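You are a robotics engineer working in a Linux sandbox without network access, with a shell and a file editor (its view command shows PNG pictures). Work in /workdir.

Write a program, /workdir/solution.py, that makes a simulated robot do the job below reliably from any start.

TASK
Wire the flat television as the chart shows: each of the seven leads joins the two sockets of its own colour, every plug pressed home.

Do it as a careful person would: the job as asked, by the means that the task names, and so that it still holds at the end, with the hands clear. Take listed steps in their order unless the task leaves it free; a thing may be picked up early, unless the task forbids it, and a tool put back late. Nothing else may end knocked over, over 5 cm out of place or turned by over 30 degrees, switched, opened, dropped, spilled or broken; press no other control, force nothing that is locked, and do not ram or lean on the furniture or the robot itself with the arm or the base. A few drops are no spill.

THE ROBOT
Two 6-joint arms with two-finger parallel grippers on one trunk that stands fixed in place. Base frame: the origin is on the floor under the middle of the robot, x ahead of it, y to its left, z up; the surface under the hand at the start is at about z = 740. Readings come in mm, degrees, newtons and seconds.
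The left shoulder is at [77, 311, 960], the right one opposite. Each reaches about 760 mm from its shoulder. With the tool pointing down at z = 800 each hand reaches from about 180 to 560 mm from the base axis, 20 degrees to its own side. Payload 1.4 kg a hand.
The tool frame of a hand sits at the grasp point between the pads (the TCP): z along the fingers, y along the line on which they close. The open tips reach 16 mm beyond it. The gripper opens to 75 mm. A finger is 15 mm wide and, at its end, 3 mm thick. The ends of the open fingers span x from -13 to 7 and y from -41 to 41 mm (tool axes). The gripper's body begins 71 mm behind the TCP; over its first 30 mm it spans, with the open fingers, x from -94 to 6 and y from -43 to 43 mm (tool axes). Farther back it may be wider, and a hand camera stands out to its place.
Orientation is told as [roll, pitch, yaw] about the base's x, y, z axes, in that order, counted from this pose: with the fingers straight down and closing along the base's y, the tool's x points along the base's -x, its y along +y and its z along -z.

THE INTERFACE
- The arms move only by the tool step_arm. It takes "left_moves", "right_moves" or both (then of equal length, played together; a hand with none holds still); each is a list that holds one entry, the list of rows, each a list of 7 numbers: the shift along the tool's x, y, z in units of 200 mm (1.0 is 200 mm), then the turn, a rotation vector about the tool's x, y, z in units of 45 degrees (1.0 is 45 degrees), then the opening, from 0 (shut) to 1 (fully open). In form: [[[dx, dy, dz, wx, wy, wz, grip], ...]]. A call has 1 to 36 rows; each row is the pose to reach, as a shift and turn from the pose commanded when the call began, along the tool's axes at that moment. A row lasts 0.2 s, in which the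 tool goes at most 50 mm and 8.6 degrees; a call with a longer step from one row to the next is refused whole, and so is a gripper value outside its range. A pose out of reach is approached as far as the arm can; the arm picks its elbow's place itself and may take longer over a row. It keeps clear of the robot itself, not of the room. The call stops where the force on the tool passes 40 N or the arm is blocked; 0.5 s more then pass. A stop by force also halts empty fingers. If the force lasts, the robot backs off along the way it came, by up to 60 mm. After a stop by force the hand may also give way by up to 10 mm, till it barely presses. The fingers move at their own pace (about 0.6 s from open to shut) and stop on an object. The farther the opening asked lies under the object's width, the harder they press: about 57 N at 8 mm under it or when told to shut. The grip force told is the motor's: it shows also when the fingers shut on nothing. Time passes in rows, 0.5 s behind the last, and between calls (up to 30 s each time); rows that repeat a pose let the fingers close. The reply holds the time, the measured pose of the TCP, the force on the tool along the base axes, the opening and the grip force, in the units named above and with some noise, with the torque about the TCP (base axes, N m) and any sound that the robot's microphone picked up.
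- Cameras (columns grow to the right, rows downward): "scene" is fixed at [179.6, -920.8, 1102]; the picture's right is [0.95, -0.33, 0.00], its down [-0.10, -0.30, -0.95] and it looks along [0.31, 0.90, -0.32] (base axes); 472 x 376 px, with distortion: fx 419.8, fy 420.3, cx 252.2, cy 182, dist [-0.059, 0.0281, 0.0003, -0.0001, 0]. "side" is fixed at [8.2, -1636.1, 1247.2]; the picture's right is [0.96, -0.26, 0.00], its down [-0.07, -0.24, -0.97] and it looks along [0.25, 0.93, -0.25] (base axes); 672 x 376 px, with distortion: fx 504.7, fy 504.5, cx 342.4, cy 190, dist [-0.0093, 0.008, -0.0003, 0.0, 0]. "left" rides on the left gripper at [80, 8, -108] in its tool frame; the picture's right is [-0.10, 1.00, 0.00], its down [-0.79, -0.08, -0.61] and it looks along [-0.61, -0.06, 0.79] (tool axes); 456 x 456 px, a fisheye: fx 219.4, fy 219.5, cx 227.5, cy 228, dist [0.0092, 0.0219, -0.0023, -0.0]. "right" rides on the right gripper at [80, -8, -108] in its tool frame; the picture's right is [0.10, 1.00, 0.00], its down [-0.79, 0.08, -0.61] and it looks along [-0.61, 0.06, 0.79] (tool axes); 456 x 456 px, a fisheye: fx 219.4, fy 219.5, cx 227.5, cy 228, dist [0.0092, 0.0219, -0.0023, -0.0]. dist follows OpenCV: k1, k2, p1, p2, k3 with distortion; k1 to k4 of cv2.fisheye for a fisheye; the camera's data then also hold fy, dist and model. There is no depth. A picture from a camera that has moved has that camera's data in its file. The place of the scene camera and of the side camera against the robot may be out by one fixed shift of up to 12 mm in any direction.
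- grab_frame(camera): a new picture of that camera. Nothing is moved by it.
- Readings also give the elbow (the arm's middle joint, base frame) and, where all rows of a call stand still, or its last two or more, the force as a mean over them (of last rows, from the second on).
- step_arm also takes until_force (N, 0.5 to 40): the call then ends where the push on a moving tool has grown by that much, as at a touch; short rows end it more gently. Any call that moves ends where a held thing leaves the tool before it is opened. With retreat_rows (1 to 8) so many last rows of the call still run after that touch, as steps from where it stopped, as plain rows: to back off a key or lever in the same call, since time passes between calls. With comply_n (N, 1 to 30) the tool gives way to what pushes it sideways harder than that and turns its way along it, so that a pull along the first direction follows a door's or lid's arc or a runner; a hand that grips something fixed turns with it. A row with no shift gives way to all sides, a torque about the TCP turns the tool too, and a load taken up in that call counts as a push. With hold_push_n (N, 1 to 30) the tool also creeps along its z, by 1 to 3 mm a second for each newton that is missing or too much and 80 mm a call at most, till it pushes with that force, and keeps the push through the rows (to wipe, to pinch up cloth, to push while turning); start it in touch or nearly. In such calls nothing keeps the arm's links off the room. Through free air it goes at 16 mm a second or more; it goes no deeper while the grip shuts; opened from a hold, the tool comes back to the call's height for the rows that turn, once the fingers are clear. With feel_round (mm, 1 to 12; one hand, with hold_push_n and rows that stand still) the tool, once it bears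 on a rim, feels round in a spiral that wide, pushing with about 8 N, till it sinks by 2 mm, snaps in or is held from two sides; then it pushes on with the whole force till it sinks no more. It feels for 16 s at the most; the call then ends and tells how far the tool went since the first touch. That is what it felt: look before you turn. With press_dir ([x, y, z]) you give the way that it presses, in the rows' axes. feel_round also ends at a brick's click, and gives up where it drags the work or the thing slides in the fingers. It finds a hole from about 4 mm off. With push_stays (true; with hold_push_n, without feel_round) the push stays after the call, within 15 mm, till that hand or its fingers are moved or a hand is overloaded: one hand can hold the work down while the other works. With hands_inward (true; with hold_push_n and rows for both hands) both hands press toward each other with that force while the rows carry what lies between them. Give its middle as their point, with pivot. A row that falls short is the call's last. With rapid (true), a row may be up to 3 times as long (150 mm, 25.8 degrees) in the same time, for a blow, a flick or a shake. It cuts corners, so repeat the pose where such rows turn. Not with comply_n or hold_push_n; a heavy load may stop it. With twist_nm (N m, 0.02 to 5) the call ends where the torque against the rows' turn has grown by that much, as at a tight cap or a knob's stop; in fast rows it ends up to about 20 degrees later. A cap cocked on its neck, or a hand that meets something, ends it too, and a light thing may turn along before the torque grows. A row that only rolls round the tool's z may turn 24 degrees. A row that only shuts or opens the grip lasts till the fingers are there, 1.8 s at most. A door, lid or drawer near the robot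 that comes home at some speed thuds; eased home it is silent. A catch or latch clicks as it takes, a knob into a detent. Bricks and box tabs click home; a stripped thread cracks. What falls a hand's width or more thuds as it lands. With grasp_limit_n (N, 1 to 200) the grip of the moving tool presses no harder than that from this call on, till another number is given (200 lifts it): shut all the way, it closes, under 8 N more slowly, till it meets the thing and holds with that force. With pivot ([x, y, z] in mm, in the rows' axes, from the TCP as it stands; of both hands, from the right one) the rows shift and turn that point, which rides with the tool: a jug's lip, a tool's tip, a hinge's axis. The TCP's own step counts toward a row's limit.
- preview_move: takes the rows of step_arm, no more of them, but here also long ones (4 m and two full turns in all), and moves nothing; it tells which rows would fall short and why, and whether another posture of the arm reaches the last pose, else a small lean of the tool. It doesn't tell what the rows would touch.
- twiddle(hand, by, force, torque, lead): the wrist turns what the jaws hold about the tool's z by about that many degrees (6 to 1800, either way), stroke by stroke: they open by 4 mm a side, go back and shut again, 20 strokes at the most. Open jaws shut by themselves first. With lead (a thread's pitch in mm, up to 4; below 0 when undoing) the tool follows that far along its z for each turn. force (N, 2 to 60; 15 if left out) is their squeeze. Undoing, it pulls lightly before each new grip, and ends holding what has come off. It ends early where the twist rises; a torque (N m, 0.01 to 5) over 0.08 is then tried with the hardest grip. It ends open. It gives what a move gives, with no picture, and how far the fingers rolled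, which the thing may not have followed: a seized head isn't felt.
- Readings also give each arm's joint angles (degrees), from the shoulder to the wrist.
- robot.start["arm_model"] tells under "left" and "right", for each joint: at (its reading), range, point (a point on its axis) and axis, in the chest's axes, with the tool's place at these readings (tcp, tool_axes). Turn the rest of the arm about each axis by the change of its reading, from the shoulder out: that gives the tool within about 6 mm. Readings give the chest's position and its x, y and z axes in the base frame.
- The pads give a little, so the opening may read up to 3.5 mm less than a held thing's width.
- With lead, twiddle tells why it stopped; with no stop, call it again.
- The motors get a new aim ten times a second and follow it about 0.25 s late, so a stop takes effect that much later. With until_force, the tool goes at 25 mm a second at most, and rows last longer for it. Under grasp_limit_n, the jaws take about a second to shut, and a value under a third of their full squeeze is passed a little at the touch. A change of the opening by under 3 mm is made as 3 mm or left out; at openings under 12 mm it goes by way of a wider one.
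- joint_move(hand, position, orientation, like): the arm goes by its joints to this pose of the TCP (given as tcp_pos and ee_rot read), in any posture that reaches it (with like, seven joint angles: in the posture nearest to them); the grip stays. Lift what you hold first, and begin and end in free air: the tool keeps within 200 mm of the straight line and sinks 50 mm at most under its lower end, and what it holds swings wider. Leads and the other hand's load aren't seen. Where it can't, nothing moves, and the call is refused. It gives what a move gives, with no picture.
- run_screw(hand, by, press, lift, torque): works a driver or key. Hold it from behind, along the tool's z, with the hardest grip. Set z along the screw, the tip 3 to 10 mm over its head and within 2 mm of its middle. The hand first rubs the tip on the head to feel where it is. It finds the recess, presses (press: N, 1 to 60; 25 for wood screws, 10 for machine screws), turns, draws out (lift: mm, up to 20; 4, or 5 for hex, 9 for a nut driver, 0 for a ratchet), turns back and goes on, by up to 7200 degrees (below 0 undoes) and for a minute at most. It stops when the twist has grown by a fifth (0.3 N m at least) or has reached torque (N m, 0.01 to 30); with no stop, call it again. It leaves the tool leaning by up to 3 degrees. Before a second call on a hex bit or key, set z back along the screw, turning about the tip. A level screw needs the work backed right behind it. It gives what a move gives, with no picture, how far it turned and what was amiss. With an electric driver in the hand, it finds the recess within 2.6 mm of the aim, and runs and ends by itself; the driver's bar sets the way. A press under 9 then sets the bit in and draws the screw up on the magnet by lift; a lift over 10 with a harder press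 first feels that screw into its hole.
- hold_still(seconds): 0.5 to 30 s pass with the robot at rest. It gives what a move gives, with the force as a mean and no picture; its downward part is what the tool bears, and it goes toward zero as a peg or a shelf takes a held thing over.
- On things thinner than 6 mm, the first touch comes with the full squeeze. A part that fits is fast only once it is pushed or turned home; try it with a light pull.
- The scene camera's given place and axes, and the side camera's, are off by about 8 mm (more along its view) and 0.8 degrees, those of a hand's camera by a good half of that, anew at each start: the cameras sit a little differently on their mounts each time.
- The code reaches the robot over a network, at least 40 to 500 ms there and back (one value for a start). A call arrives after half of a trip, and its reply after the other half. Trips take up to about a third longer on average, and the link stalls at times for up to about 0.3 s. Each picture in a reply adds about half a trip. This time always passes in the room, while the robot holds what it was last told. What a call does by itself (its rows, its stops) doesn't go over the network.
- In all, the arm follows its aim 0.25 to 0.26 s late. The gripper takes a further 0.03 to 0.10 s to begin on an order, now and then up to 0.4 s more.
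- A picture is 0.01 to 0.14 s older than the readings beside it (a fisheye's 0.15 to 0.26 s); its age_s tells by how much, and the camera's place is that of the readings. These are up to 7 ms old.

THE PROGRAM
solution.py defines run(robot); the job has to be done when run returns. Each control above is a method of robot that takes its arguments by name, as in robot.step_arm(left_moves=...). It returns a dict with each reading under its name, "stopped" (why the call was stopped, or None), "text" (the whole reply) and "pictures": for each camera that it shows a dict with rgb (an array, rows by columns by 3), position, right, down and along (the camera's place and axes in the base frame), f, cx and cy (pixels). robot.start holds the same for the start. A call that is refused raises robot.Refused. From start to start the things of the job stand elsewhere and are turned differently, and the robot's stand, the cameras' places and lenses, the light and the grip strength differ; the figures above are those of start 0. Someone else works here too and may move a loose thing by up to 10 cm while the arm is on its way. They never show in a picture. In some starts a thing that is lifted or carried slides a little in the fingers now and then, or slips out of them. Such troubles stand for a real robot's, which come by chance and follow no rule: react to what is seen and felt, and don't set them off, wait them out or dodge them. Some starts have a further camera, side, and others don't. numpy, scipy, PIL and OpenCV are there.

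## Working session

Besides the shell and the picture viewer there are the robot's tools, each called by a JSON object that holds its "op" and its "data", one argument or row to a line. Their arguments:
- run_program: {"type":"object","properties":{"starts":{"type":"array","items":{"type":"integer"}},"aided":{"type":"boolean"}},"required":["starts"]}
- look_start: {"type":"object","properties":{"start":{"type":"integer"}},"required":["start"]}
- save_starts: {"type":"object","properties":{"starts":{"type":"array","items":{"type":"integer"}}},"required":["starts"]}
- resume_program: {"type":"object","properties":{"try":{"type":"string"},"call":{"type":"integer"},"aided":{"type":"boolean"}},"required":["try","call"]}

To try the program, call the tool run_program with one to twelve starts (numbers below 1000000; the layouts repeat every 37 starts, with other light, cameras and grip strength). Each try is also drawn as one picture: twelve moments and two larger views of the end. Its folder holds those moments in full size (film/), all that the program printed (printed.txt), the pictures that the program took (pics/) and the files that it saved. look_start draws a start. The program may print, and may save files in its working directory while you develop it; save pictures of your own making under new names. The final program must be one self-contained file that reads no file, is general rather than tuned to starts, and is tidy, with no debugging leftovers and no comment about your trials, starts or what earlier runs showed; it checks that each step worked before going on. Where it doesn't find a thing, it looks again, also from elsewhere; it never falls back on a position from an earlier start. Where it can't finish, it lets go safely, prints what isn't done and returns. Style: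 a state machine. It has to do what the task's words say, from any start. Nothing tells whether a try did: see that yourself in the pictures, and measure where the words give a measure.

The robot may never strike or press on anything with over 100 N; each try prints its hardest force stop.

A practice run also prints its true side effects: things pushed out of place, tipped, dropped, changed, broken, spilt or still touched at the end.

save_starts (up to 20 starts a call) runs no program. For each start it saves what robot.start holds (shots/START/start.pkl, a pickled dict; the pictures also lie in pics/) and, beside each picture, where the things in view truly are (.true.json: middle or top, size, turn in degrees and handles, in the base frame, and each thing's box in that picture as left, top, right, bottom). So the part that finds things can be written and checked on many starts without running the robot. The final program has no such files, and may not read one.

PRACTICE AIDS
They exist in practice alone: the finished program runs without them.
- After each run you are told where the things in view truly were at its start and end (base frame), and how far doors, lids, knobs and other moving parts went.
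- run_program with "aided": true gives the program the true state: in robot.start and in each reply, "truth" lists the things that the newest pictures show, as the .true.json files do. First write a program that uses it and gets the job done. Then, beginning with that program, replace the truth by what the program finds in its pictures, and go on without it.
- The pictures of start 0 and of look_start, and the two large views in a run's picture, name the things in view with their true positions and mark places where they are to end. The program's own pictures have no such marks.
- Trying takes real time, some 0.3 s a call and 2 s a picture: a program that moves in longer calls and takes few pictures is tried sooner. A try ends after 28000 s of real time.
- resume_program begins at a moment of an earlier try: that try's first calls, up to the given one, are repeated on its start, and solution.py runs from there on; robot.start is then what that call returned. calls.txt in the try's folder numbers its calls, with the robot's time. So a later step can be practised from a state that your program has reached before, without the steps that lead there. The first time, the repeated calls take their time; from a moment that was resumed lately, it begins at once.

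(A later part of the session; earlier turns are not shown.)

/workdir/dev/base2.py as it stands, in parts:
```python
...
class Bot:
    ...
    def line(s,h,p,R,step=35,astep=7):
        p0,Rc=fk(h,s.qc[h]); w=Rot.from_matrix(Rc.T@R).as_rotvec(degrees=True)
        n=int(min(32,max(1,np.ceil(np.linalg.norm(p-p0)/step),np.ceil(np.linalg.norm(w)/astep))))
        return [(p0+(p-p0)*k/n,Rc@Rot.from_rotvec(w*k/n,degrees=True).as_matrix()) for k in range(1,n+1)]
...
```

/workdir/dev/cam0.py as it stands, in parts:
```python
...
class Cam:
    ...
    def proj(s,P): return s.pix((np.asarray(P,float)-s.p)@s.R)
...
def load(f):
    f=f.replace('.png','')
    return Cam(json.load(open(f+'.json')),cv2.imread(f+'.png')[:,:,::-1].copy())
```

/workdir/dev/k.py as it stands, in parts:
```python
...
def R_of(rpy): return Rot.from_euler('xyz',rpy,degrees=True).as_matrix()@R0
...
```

View /workdir/v/a.png

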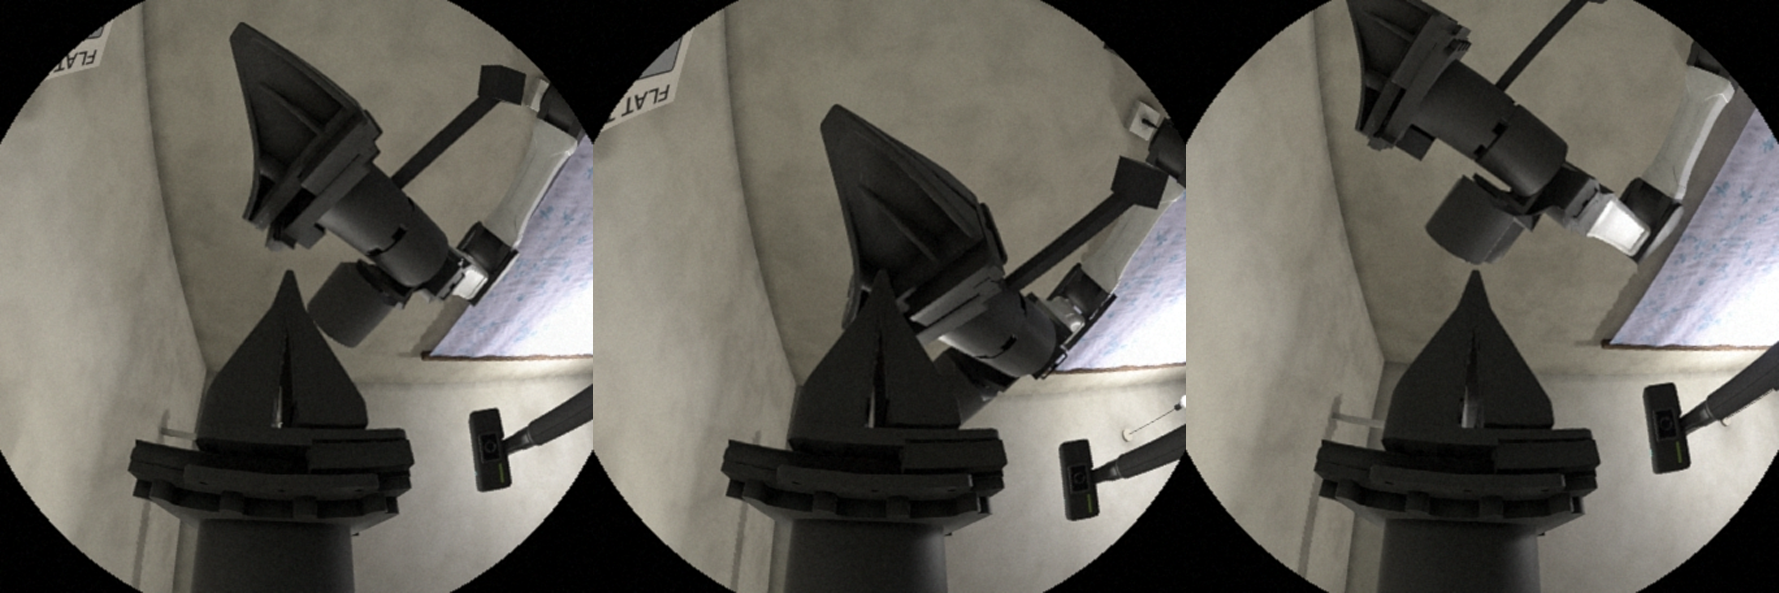

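```bash
cd /workdir; ls; ls dev runs v | head -120; cat dev/b0.py dev/kin0.py dev/base3.py dev/cam0.py
```

```text
dev
pics
runs
shots
solution.py
start0
up.py
v
dev:
b0.py
ba.py
ba2.py
base0.py
base1.py
base2.py
base3.py
cam0.py
head.py
k.py
kin.py
kin0.py
t.py
tvs.pkl
x1.py

runs:
002_start0
003_start0
004_start0
005_start2
006_start2
007_start0
007_start2
007_start5
007_start9
008_start2
009_start2
010_start2
011_start2
011_start5
012_start2
013_start2
014_start2
015_start2
016_start2
017_start2
018_start2

v:
a.png
b.png
c.png
import numpy as np, time, pickle, json
from scipy.spatial.transform import Rotation as Rot
R0=np.diag([-1.,1.,-1.])
def R_of(rpy): return Rot.from_euler('xyz',rpy,degrees=True).as_matrix()@R0
def rpy_of(R): return Rot.from_matrix(R@R0).as_euler('xyz',degrees=True)
def Rz(a): return Rot.from_euler('z',a,degrees=True).as_matrix()
def Ry(a): return Rot.from_euler('y',a,degrees=True).as_matrix()
def Rx(a): return Rot.from_euler('x',a,degrees=True).as_matrix()
LO=np.array([-148,-88,2,-88,2,-118.]);HI=np.array([173,118,175,88,178,118.])
def ik(h,p,R):
    sg=1 if h=='right' else -1
    W=np.array(p,float)-44*R[:,0]-166.3*R[:,2]-[60,-300*sg,960]
    a=np.arctan2(W[1],W[0]); r=np.hypot(W[0],W[1])
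    Rl=Rz(-np.degrees(a))@R; z=Rl[:,2]
    q6=np.arcsin(np.clip(z[1],-1,1)); phi=np.arctan2(-z[2],z[0])
    c=np.array([r-20-74*np.cos(phi),W[2]+74*np.sin(phi)])
    D=np.hypot(*c); L1,L2=264.,252.24
    k=(D*D-L1*L1-L2*L2)/(2*L1*L2)
    if abs(k)>1: return None
    e=np.arccos(k)
    q2=np.arctan2(c[0],c[1])-np.arctan2(L2*np.sin(e),L1+L2*np.cos(e))
    q4=np.degrees(e)+13.76
    q5=np.degrees(phi)-np.degrees(q2)-(q4-90)
    M=(Ry(np.degrees(phi))@Rz(np.degrees(q6))).T@Rl
    q7=np.degrees(np.arctan2(M[2,1],M[1,1]))
    return np.array([sg*np.degrees(a),np.degrees(q2),q4,q5,90-sg*np.degrees(q6),sg*q7])
def margin(h,p,R):
    q=ik(h,p,R)
    return -99 if q is None else min(np.min(q-LO),np.min(HI-q),q[2]-20)
def fk(h,q,jac=False):
    sg=1 if h=='right' else -1
    p=np.array([60,-300.*sg,960]); R=np.eye(3); ax=[]; pt=[]
    for off,a,ang in (([0,0,0],[0,0,sg],q[0]),([20,0,0],[0,1,0],q[1]),([0,0,264],[0,1,0],q[2]-90),([245,0,60],[0,1,0],q[3]),([74,0,0],[0,0,-sg],q[4]-90),([0,0,0],[sg,0,0],q[5])):
        p=p+R@off; ax.append(R@a); pt.append(p); R=R@Rot.from_rotvec(np.array(a)*ang,degrees=True).as_matrix()
    p=p+R@[166.3,0,-44]; R=R@np.array([[0,0,1],[0,1,0],[-1,0,0.]])
    if jac: return np.array([np.r_[np.cross(a,p-o)/1000,a] for a,o in zip(ax,pt)]).T
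    return p,R
np.set_printoptions(precision=1,suppress=True,linewidth=200)
HH=('left','right')
K=np.array([80,80,80,10,10,10.])
def T(yaw,th,roll=0): return Rz(yaw)@Ry(-th)@R0@Rz(roll)
class Bot:
    def __init__(s,robot):
        s.r=robot; s.last=robot.start; s.truth=robot.start.get('truth')
        s.grip={h:(0 if s.last[h+'_gripper_force']>5 else min(1,s.last[h+'_finger_gap']/75)) for h in HH}
        s.qc={h:s.q(h) for h in HH}; s.mid={h:np.array([0,-.5,-.3,.2,0,0]) for h in HH}
    def pose(s,h): return np.array(s.last[h+'_tcp_pos'],float),R_of(s.last[h+'_ee_rot'])
    def q(s,h): return np.array(s.last[h+'_joint angles'])[[0,1,3,4,5,6]]
    def gap(s,h): return s.last[h+'_finger_gap']
    def extra(s): return [l for l in s.last['text'].split('\n') if not l.startswith(('time_s','left_','right_','chest','left j','right j'))]
    def show(s,h,tag=''):
        r=s.last
        print(tag,'t',r['time_s'],h[0],r[h+'_tcp_pos'],r[h+'_ee_rot'],'F',r[h+'_force'],'gap',r[h+'_finger_gap'],r[h+'_gripper_force'],'lag',s.qc[h]-s.q(h),s.extra() or '')
    def pic(s,*cs):
        for c in cs:
            rep=s.r.grab_frame(camera=c); s.truth=rep.get('truth') or s.truth
        return rep['pictures'][c]
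    def dense(s,h,Q,step=40):
        out=[]; c=s.qc[h]
        for q in Q:
            n=1
            while True:
                P=[fk(h,c+(q-c)*k/n) for k in range(n+1)]
                if all(np.linalg.norm(a[0]-b[0])<step and Rot.from_matrix(a[1].T@b[1]).magnitude()<np.radians(8) for a,b in zip(P,P[1:])): break
                n+=1
            out+=[c+(q-c)*k/n for k in range(1,n+1)]; c=q
        return out
    def go(s,tag=None,step=40,kw={},**paths):
        D={h:s.dense(h,Q,step) for h,Q in paths.items()}; n=max(map(len,D.values()))
        D={h:Q+Q[-1:]*(n-len(Q)) for h,Q in D.items()}
        for i in range(0,n,36):
            mv={}
            for h,Q in D.items():
                p0,Rc=fk(h,s.qc[h])
                mv[h+'_moves']=[[[float(x) for x in (*(Rc.T@(p-p0)/200),*(Rot.from_matrix(Rc.T@R).as_rotvec(degrees=True)/45),s.grip[h])] for p,R in (fk(h,q) for q in Q[i:i+36])]]
            s.last=rep=s.r.step_arm(**mv,**kw); s.truth=rep.get('truth') or s.truth
            for h,Q in D.items(): s.qc[h]=s.q(h) if rep['stopped'] else Q[i:i+36][-1]
            if rep['stopped']: break
        if tag is not None or rep['stopped']:
            for h in D: s.show(h,tag)
        return rep
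    def move(s,h,p,R,tag=None,hold=1,**k):
        q=ik(h,np.array(p,float),R)+s.mid[h]; return s.go(tag,**k,**{h:[q]*(1+hold)})
    def fine(s,h,p,R,tag=None,gain=.5):
        sg=np.array([1,1,1,-1,1,1.]); A=np.array([1.5,3.5,3,3.5,3,2.5]); db=np.array([.4,1.1,.8,.8,.8,.6])
        qd=ik(h,np.array(p,float),R); qc=qd+s.mid[h]+sg*db
        s.go(tag,**{h:[qc-sg*A]*2+[qc-sg*A*k for k in (.5,.3,.15)]+[qc]*3}); s.mid[h]=s.mid[h]-gain*(s.q(h)-qd)
    def setgrip(s,h,mm,tag=None,**kw):
        s.grip[h]=min(1,mm/75); return s.go(tag,kw=kw,**{h:[s.qc[h]]})
    def plug(s,col,near):
        c=[t for t in s.truth if t['name']==col+' plug']
        return min(c,key=lambda t:np.linalg.norm(np.array(t['centre'])-near))
    def plugs(s,col): return [(t['centre'],t['yaw'],t.get('tilt')) for t in s.truth if t['name']==col+' plug']
import numpy as np, json, cv2
from scipy.spatial.transform import Rotation as Rot
class Cam:
    def __init__(s,d,rgb=None):
        s.p=np.array(d['position'],float); R=np.array([d['right'],d['down'],d['along']],float).T
        u,_,v=np.linalg.svd(R); s.R=u@v
        s.f=np.array([d['f'],d['fy']]); s.c=np.array([d['cx'],d['cy']]); s.k=np.array(d['dist']); s.fish=d['model']=='fisheye'
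        s.rgb=d.get('rgb') if rgb is None else rgb
    def pix(s,X):
        X=np.asarray(X,float)
        if s.fish:
            r=np.hypot(X[...,0],X[...,1]); t=np.arctan2(r,X[...,2]); t2=t*t
            td=t*(1+t2*(s.k[0]+t2*(s.k[1]+t2*(s.k[2]+t2*s.k[3]))))
            return X[...,:2]*(td/np.maximum(r,1e-9))[...,None]*s.f+s.c
        x=X[...,:2]/X[...,2:]; r2=(x*x).sum(-1,keepdims=True)
        return x*(1+r2*(s.k[0]+r2*s.k[1]))*s.f+s.c
    def proj(s,P): return s.pix((np.asarray(P,float)-s.p)@s.R)
    def ray(s,uv):
        x=(np.asarray(uv,float)-s.c)/s.f; td=np.maximum(np.linalg.norm(x,axis=-1),1e-9); t=td.copy()
        if s.fish:
            for _ in range(8):
                t2=t*t; t=td/(1+t2*(s.k[0]+t2*(s.k[1]+t2*(s.k[2]+t2*s.k[3]))))
            d=np.concatenate([x*(np.sin(t)/td)[...,None],np.cos(t)[...,None]],-1)
        else:
            for _ in range(8): t=td/(1+t*t*(s.k[0]+t*t*s.k[1]))
            d=np.concatenate([x*(t/td)[...,None],np.ones_like(t)[...,None]],-1); d/=np.linalg.norm(d,axis=-1,keepdims=True)
        return d@s.R.T
    def onz(s,uv,z):
        d=s.ray(uv); return s.p+d*((z-s.p[2])/d[...,2])[...,None]
    def moved(s,x):
        import copy
        c=copy.copy(s); c.p=s.p+x[:3]; c.R=Rot.from_rotvec(x[3:6]).as_matrix()@s.R; return c
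def load(f):
    f=f.replace('.png','')
    return Cam(json.load(open(f+'.json')),cv2.imread(f+'.png')[:,:,::-1].copy())
```

View /workdir/start0/pics/000_scene.png

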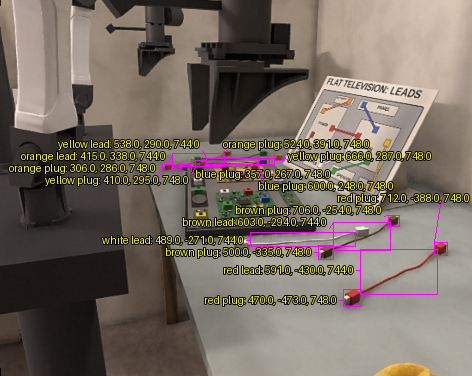

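```bash
cd /workdir; for r in 002_start0 003_start0 004_start0 005_start2 006_start2 009_start2 016_start2 017_start2 018_start2; do echo $r; ls runs/$r/pics | grep png | tr '\n' ' '; echo; done; cat up.py; cat dev/x1.py; cat shots/2/pics/*right.true.json | head -50
```

```text
002_start0
000_left.png 000_right.png 000_scene.png 000_side.png 003_right.png 
003_start0
000_left.png 000_right.png 000_scene.png 000_side.png 002_right.png 005_right.png 007_right.png 009_right.png 012_right.png 016_left.png 018_left.png 020_left.png 026_right.png 028_right.png 030_right.png 031_scene.png 033_right.png 034_scene.png 036_right.png 037_scene.png 039_right.png 040_scene.png 041_side.png 043_right.png 044_scene.png 045_side.png 047_right.png 048_scene.png 049_side.png 050_scene.png 
004_start0
000_left.png 000_right.png 000_scene.png 000_side.png 
005_start2
000_left.png 000_right.png 000_scene.png 000_side.png 006_right.png 007_side.png 011_right.png 012_side.png 014_right.png 015_side.png 018_right.png 019_side.png 021_right.png 022_side.png 
006_start2
030_right.png 031_left.png 032_scene.png 038_right.png 039_left.png 040_scene.png 048_right.png 050_left.png 051_scene.png 
009_start2
048_right.png 057_right.png 058_left.png 070_right.png 071_left.png 
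016_start2
000_left.png 000_right.png 000_scene.png 000_side.png 002_left.png 004_left.png 007_left.png 009_left.png 012_left.png 014_left.png 017_right.png 018_right.png 019_right.png 020_right.png 021_right.png 022_left.png 023_side.png 024_scene.png 026_right.png 
017_start2
028_right.png 032_left.png 033_right.png 035_left.png 036_right.png 039_left.png 040_right.png 041_side.png 046_left.png 047_right.png 050_left.png 051_right.png 053_left.png 054_right.png 055_side.png 
018_start2
000_left.png 000_right.png 000_scene.png 000_side.png 001_left.png 002_right.png 004_left.png 005_right.png 007_left.png 008_right.png 011_left.png 012_right.png 016_right.png 018_right.png 020_right.png 
import sys, cv2, numpy as np
# usage: up.py out scale file[:x0,y0,x1,y1] ...
out=sys.argv[1]; s=float(sys.argv[2]); ims=[]
for a in sys.argv[3:]:
    f,*c=a.split(':'); im=cv2.imread(f)
    if c:
        x0,y0,x1,y1=map(int,c[0].split(',')); im=im[y0:y1,x0:x1]
    ims.append(cv2.resize(im,None,fx=s,fy=s,interpolation=cv2.INTER_CUBIC))
import os
n=int(os.environ.get('N',len(ims)))
h=max(i.shape[0] for i in ims); w=max(i.shape[1] for i in ims)
ims=[cv2.copyMakeBorder(i,0,h-i.shape[0],0,w-i.shape[1],cv2.BORDER_CONSTANT) for i in ims]
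while len(ims)%n: ims.append(np.zeros_like(ims[0]))
cv2.imwrite(out,np.vstack([np.hstack(ims[i:i+n]) for i in range(0,len(ims),n)]))
def run(robot):
    b=Bot(robot)
    b.pic('left','right')
    for g in (40,20,0):
        b.grip={h:g/75 for h in HH}; b.go(left=[b.qc['left']],right=[b.qc['right']]); b.pic('left','right'); print(b.gap('left'),b.gap('right'))
    Rl=T(0,60); pl=np.array([480,100,1000.])
    b.move('left',pl,Rl)
    for off,d in (([-20,0,-40],190),([0,0,-10],120),([-40,0,-130],230)):
        Rr=T(90,100); c=pl+Rl@off+[0,-d,0]
        b.move('right',c-Rr@[80,-8,-108]+[0,0,-50],Rr,hold=2); b.show('right'); b.show('left'); b.pic('right')
{"time_s": 0.0, "things": [{"name": "brown lead", "centre": [291.0, -249.0, 744.0], "corners": [[208.0, -201.0, 748.0], [208.0, -201.0, 748.0], [374.0, -295.0, 748.0], [374.0, -295.0, 748.0]], "top_z": 748.0, "box": [97, 55, 151, 162]}, {"name": "brown plug", "centre": [195.0, -192.0, 748.0], "size": [13.0, 16.0, 27.0], "yaw": -123.0, "tilt": 90, "foot_top_z": [740.0, 756.0], "box": [145, 34, 168, 58]}, {"name": "brown plug", "centre": [387.0, -302.0, 748.0], "size": [13.0, 16.0, 27.0], "yaw": -120.0, "tilt": 90, "foot_top_z": [740.0, 756.0], "box": [89, 159, 103, 178]}, {"name": "orange lead", "centre": [419.0, 484.0, 744.0], "corners": [[519.0, 516.0, 748.0], [318.0, 452.0, 748.0], [318.0, 452.0, 748.0], [519.0, 516.0, 748.0]], "top_z": 748.0, "box": [426, 194, 456, 260]}, {"name": "orange plug", "centre": [304.0, 448.0, 748.0], "size": [13.0, 16.0, 27.0], "yaw": -72.0, "tilt": 90, "foot_top_z": [740.0, 756.0], "box": [451, 183, 463, 199]}, {"name": "orange plug", "centre": [534.0, 521.0, 748.0], "size": [13.0, 16.0, 27.0], "yaw": -73.0, "tilt": 90, "foot_top_z": [740.0, 756.0], "box": [421, 258, 430, 269]}, {"name": "red lead",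 "centre": [423.0, -359.0, 744.0], "corners": [[314.0, -330.0, 748.0], [314.0, -330.0, 748.0], [531.0, -388.0, 748.0], [531.0, -388.0, 748.0]], "top_z": 748.0, "box": [67, 128, 86, 230]}, {"name": "red plug", "centre": [299.0, -326.0, 748.0], "size": [13.0, 16.0, 27.0], "yaw": -105.0, "tilt": 90, "foot_top_z": [740.0, 756.0], "box": [69, 108, 85, 132]}, {"name": "red plug", "centre": [546.0, -392.0, 748.0], "size": [13.0, 16.0, 27.0], "yaw": -105.0, "tilt": 90, "foot_top_z": [740.0, 756.0], "box": [73, 228, 81, 241]}, {"name": "blue lead", "centre": [393.0, 283.0, 744.0], "corners": [[286.0, 285.0, 748.0], [286.0, 285.0, 748.0], [499.0, 280.0, 748.0], [499.0, 280.0, 748.0]], "top_z": 748.0, "box": [371, 159, 426, 251]}, {"name": "blue plug", "centre": [271.0, 285.0, 748.0], "size": [13.0, 16.0, 27.0], "yaw": -91.0, "tilt": 90, "foot_top_z": [740.0, 756.0], "box": [417, 150, 434, 171]}, {"name": "blue plug", "centre": [514.0, 280.0, 748.0], "size": [13.0, 16.0, 27.0], "yaw": -91.0, "tilt": 90, "foot_top_z": [740.0, 756.0], "box": [367, 248, 378, 261]}, {"name": "yellow lead", "centre": [327.0, 366.0, 744.0], "corners": [[215.0, 375.0, 748.0], [215.0, 375.0, 748.0], [440.0, 358.0, 748.0], [440.0, 358.0, 748.0]], "top_z": 748.0, "box": [400, 129, 468, 233]}, {"name": "yellow plug", "centre": [200.0, 376.0, 748.0], "size": [13.0, 16.0, 27.0], "yaw": -94.0, "tilt": 90, "foot_top_z": [740.0, 756.0], "box": [454, 129, 472, 153]}, {"name": "yellow plug", "centre": [455.0, 357.0, 748.0], "size": [13.0, 16.0, 27.0], "yaw": -94.0, "tilt": 90, "foot_top_z": [740.0, 756.0], "box": [401, 232, 412, 244]}, {"name": "white lead", "centre": [367.0, -230.0, 744.0], "corners": [[261.0, -210.0, 748.0], [261.0, -210.0, 748.0], [472.0, -250.0, 748.0], [472.0, -250.0, 748.0]], "top_z": 748.0, "box":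 [126, 92, 145, 213]}]}
```

```bash
cd /workdir; P=runs/003_start0/pics; N=3 python3 up.py v/a.png 1.3 $P/005_right.png $P/009_right.png $P/016_left.png $P/020_left.png $P/028_right.png $P/036_right.png;  P=runs/005_start2/pics; N=3 python3 up.py v/b.png 1.3 $P/011_right.png $P/018_right.png runs/006_start2/pics/030_right.png runs/006_start2/pics/038_right.png runs/009_start2/pics/057_right.png runs/017_start2/pics/047_right.png
```

```text
(no output)
```

View /workdir/v/a.png

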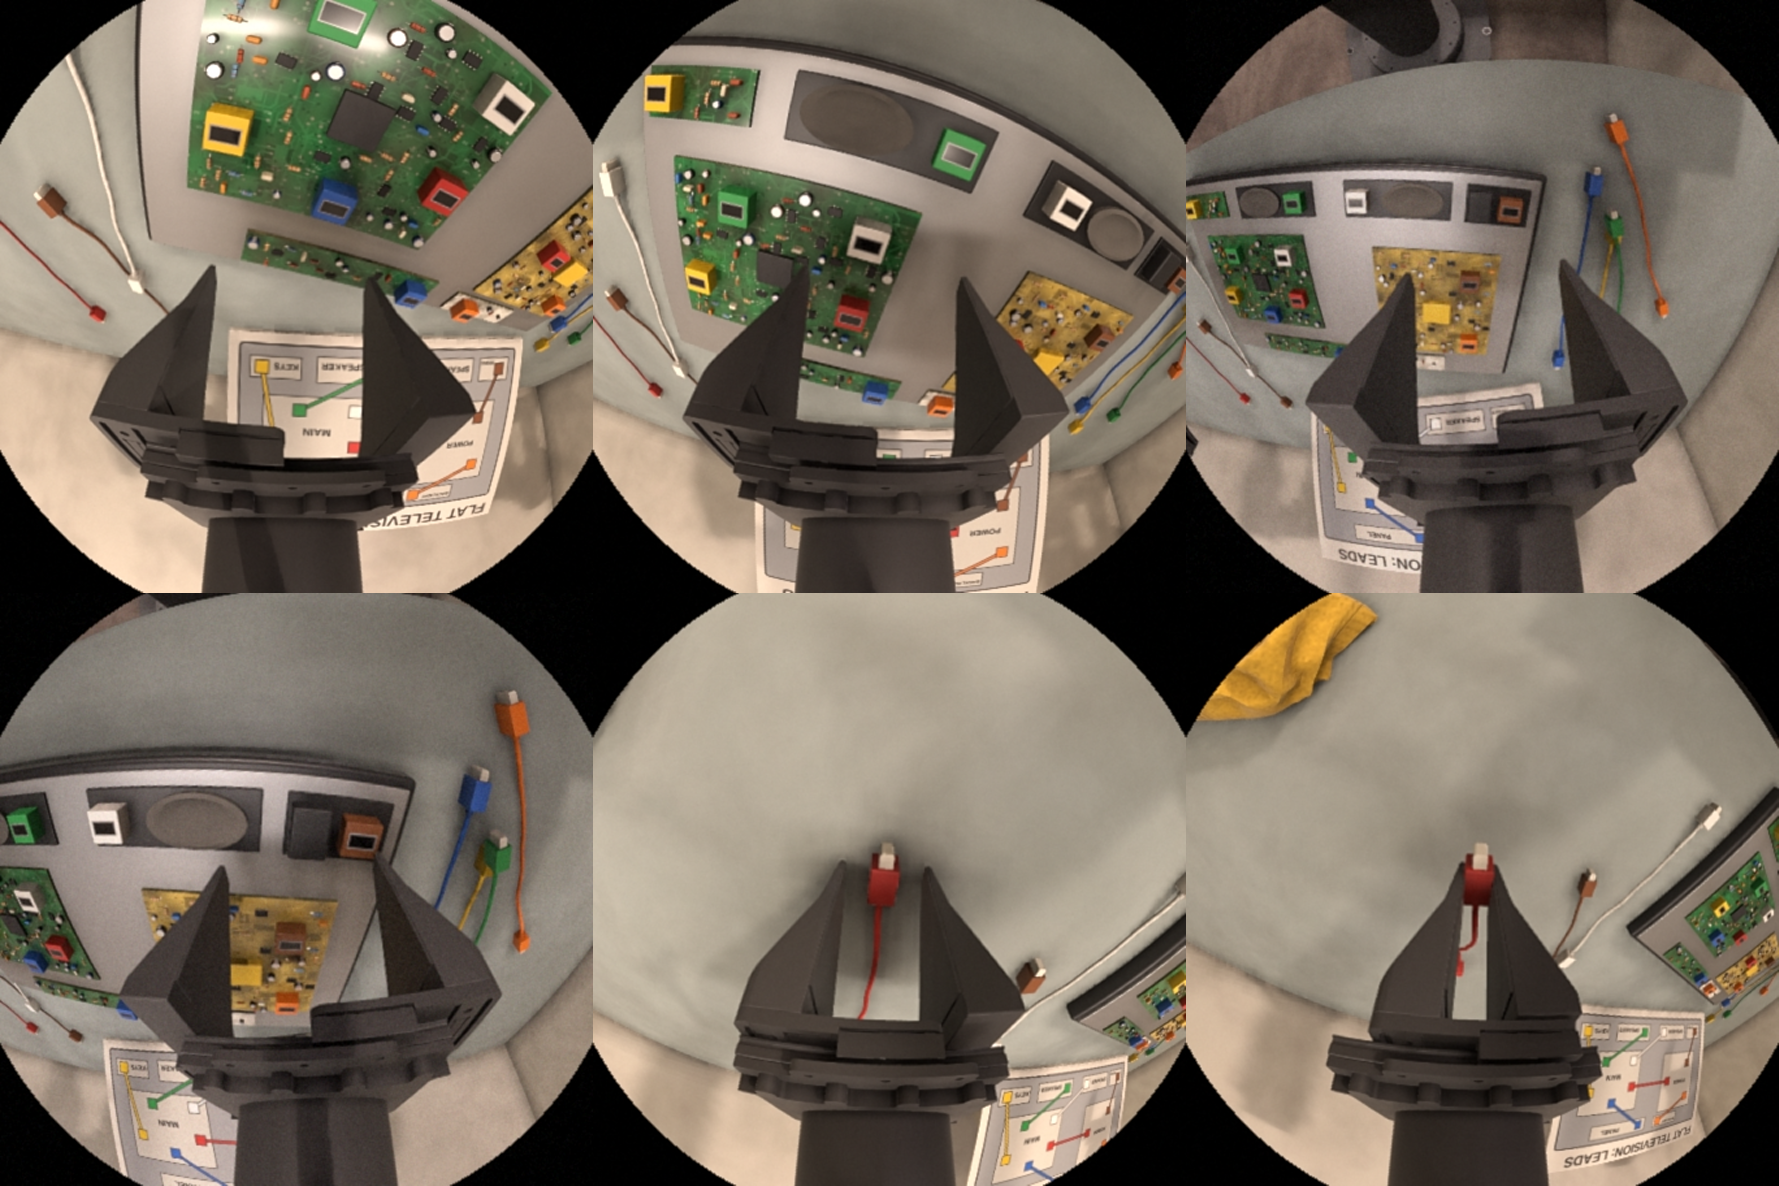

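View /workdir/v/b.png

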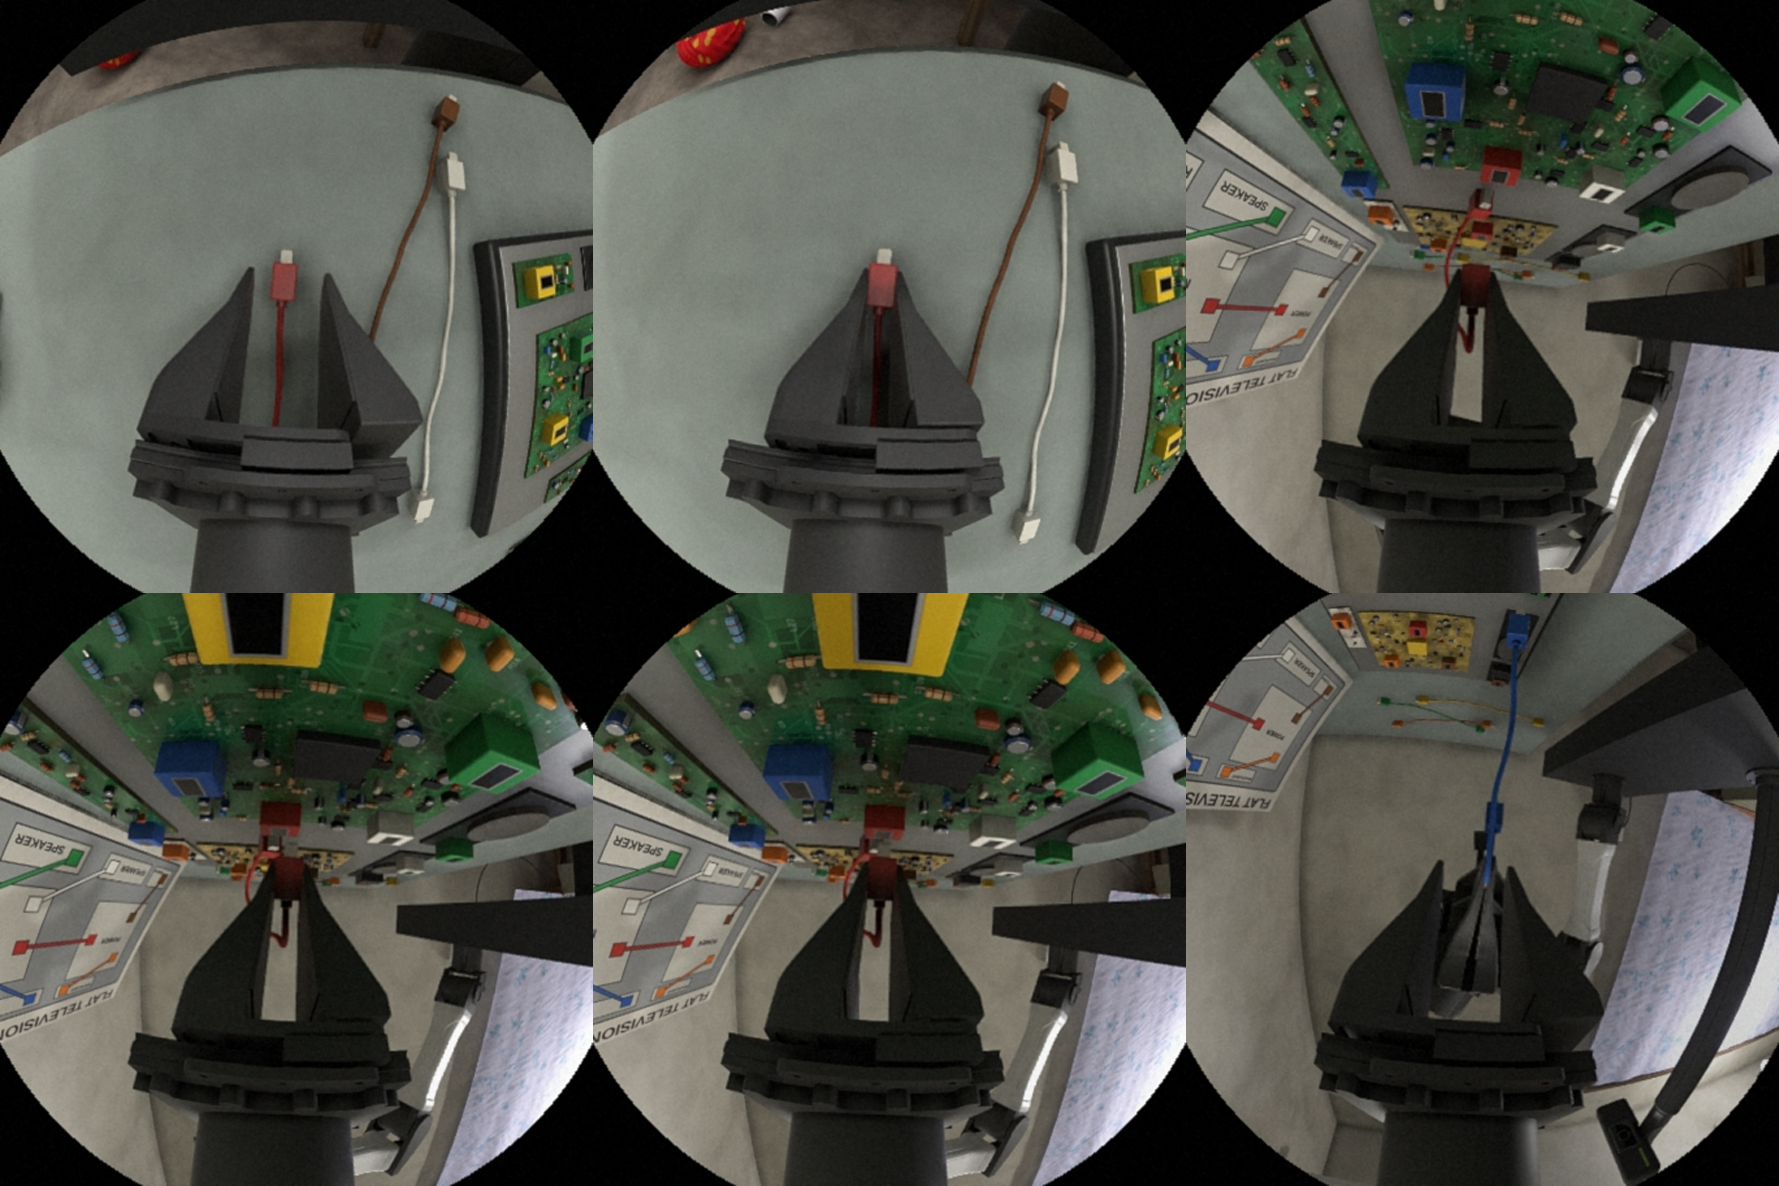

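```bash
cd /workdir; grep -l feel_round runs/*/calls.txt; grep -c . runs/*/calls.txt; head -c 600 runs/009_start2/calls.txt; ls runs/009_start2 runs/018_start2; cat runs/018_start2/printed.txt | cut -c1-200; P=runs/018_start2/pics; N=3 python3 up.py v/a.png 1.4 $P/016_right.png $P/018_right.png $P/020_right.png
```

```text
runs/002_start0/calls.txt:10
runs/003_start0/calls.txt:45
runs/004_start0/calls.txt:72
runs/005_start2/calls.txt:19
runs/006_start2/calls.txt:41
runs/007_start0/calls.txt:34
runs/007_start2/calls.txt:34
runs/008_start2/calls.txt:41
runs/009_start2/calls.txt:56
runs/010_start2/calls.txt:159
runs/011_start2/calls.txt:35
runs/011_start5/calls.txt:35
runs/012_start2/calls.txt:121
runs/013_start2/calls.txt:139
runs/014_start2/calls.txt:118
runs/015_start2/calls.txt:115
runs/016_start2/calls.txt:23
runs/017_start2/calls.txt:47
runs/018_start2/calls.txt:18
1 2.3 s step_arm
2 4.5 s step_arm
3 5.9 s step_arm
4 7.3 s step_arm
5 7.7 s grab_frame
6 8.1 s grab_frame
7 9.7 s step_arm
8 11.1 s step_arm
9 11.4 s grab_frame
10 11.9 s grab_frame
11 15.8 s step_arm
12 16.1 s grab_frame
13 16.5 s grab_frame
14 17.9 s step_arm
15 18.2 s grab_frame
16 18.7 s grab_frame
17 20.3 s step_arm
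18 22.5 s step_arm
19 25.3 s step_arm
20 28.1 s step_arm
21 30.9 s step_arm
22 34.2 s step_arm
23 34.5 s grab_frame
24 35.0 s grab_frame
25 35.4 s grab_frame
26 37.0 s step_arm
27 38.4 s step_arm
28 39.8 s step_arm
29 41.2 s step_arm
30 41.5 s grab_frame
31 42.0 s grab_frame
3runs/009_start2:
calls.txt
film
film.png
pics
printed.txt
solution.py

runs/018_start2:
calls.txt
film
film.png
pics
printed.txt
solution.py
39.9 39.9
20.1 20.1
0.0 0.0
 t 14.8 r [446.6, 3.6, 1101.3] [-176.4, -79.2, -94.0] F [-1.1, 1.8, 2.6] gap 0.0 44.4 lag [-0.2  1.2  0.6 -1.3 -0.9 -0.2] 
 t 14.8 l [480.9, 100.0, 1000.7] [1.0, -58.9, -1.4] F [4.7, -2.6, 0.4] gap 0.0 44.8 lag [ 0.3 -1.1  1.2 -1.7  0.8  0.5] 
 t 17.1 r [458.5, 67.8, 1064.3] [-172.7, -79.4, -96.5] F [-5.6, -3.3, 1.2] gap 0.0 45.1 lag [ 0.4  1.1 -0.9  1.2  1.1 -0.6] 
 t 17.1 l [481.5, 103.3, 1000.2] [1.8, -59.1, -1.3] F [4.7, -1.8, 0.6] gap 0.0 44.4 lag [ 0.5 -1.1  1.  -1.7  0.1  0.4] 
 t 19.8 r [384.3, -34.5, 1150.7] [-179.0, -79.5, -91.5] F [3.7, 1.7, 0.8] gap 0.0 44.5 lag [-0.3 -1.3  1.  -0.1 -0.9  0. ] 
 t 19.8 l [481.4, 103.1, 1000.1] [1.8, -59.1, -1.3] F [3.9, -1.8, 1.4] gap 0.0 44.5 lag [ 0.4 -1.   1.  -1.7  0.1  0.4] 
```

View /workdir/v/a.png

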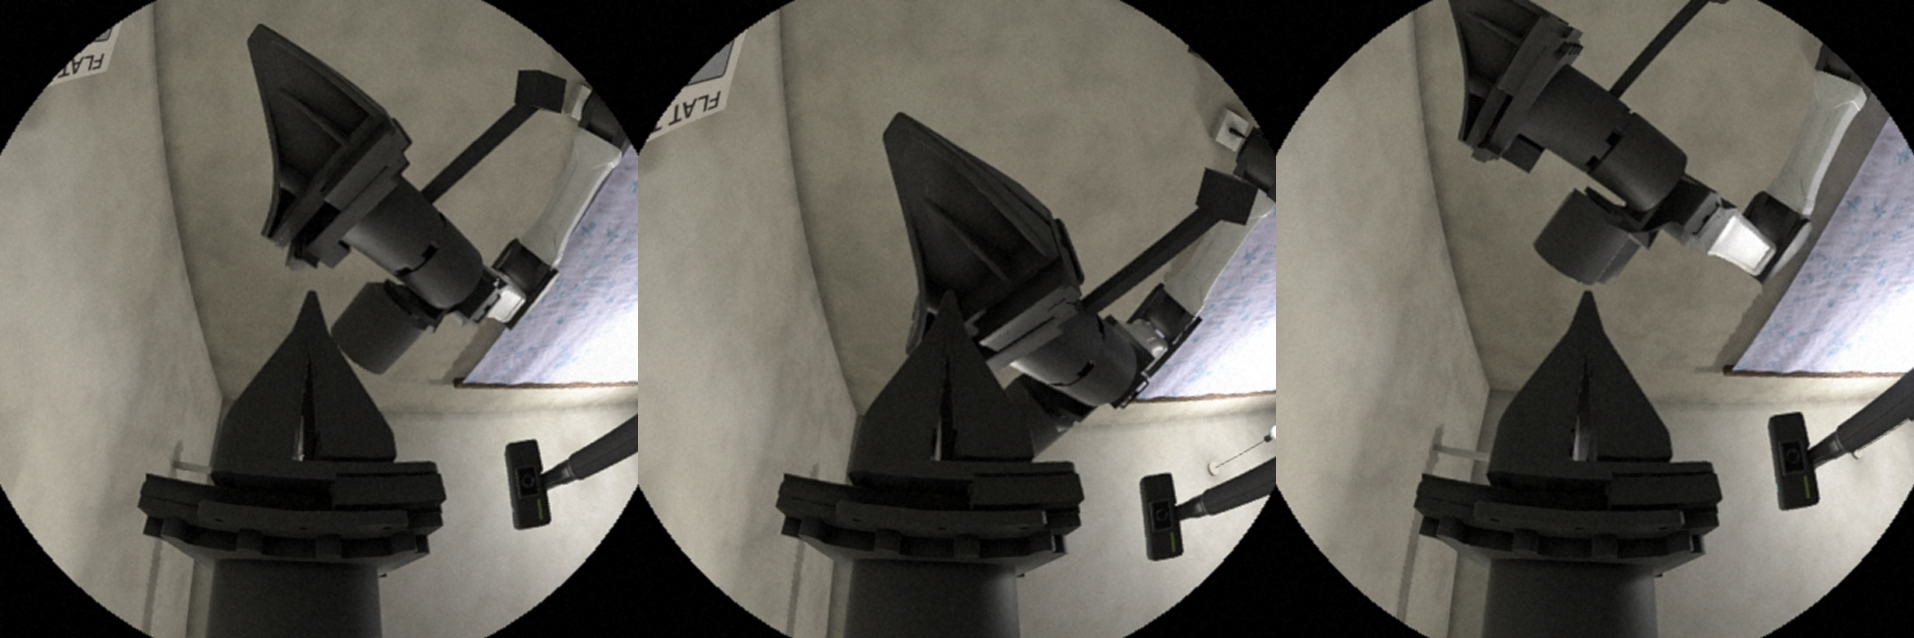

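```bash
cd /workdir; grep -l feel_round runs/*/solution.py; cat > dev/t.py <<'E'
import sys; sys.path.insert(0,'dev')
from k import *; from cam0 import *
ims=[]
for f,p,rpy in (('016',[480.9,100,1000.7],[1,-58.9,-1.4]),('018',[481.5,103.3,1000.2],[1.8,-59.1,-1.3]),('020',[481.4,103.1,1000.1],[1.8,-59.1,-1.3])):
    c=load(f'runs/018_start2/pics/{f}_right'); R=R_of(rpy)
    s=2.5
    xs=np.arange(-150,110,1/s); zs=np.arange(-270,50,1/s)
    X,Z=np.meshgrid(xs,zs); P=np.array(p)+X[...,None]*R[:,0]+Z[...,None]*R[:,2]
    uv=c.proj(P).astype(np.float32); im=cv2.remap(c.rgb[:,:,::-1].copy(),uv[...,0],uv[...,1],cv2.INTER_CUBIC)
    im=(255*(im/255.)**.6).astype(np.uint8)
    for x in range(-140,110,20): cv2.line(im,(int((x+150)*s),0),(int((x+150)*s),im.shape[0]),(0,0,255) if x==0 else (200,120,0),1)
    for z in range(-260,50,20): cv2.line(im,(0,int((z+270)*s)),(im.shape[1],int((z+270)*s)),(0,0,255) if z==0 else (200,120,0),1)
    print((c.p-p)@R)
    ims.append(im)
cv2.imwrite('v/a.png',np.hstack(ims))
E
python3 dev/t.py
```

```text
runs/008_start2/solution.py
[   9.18846212 -188.21381434  -23.55381617]
[  33.56007336 -127.77260938    5.34244978]
[  -1.49975824 -228.33445902 -107.14516111]
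```

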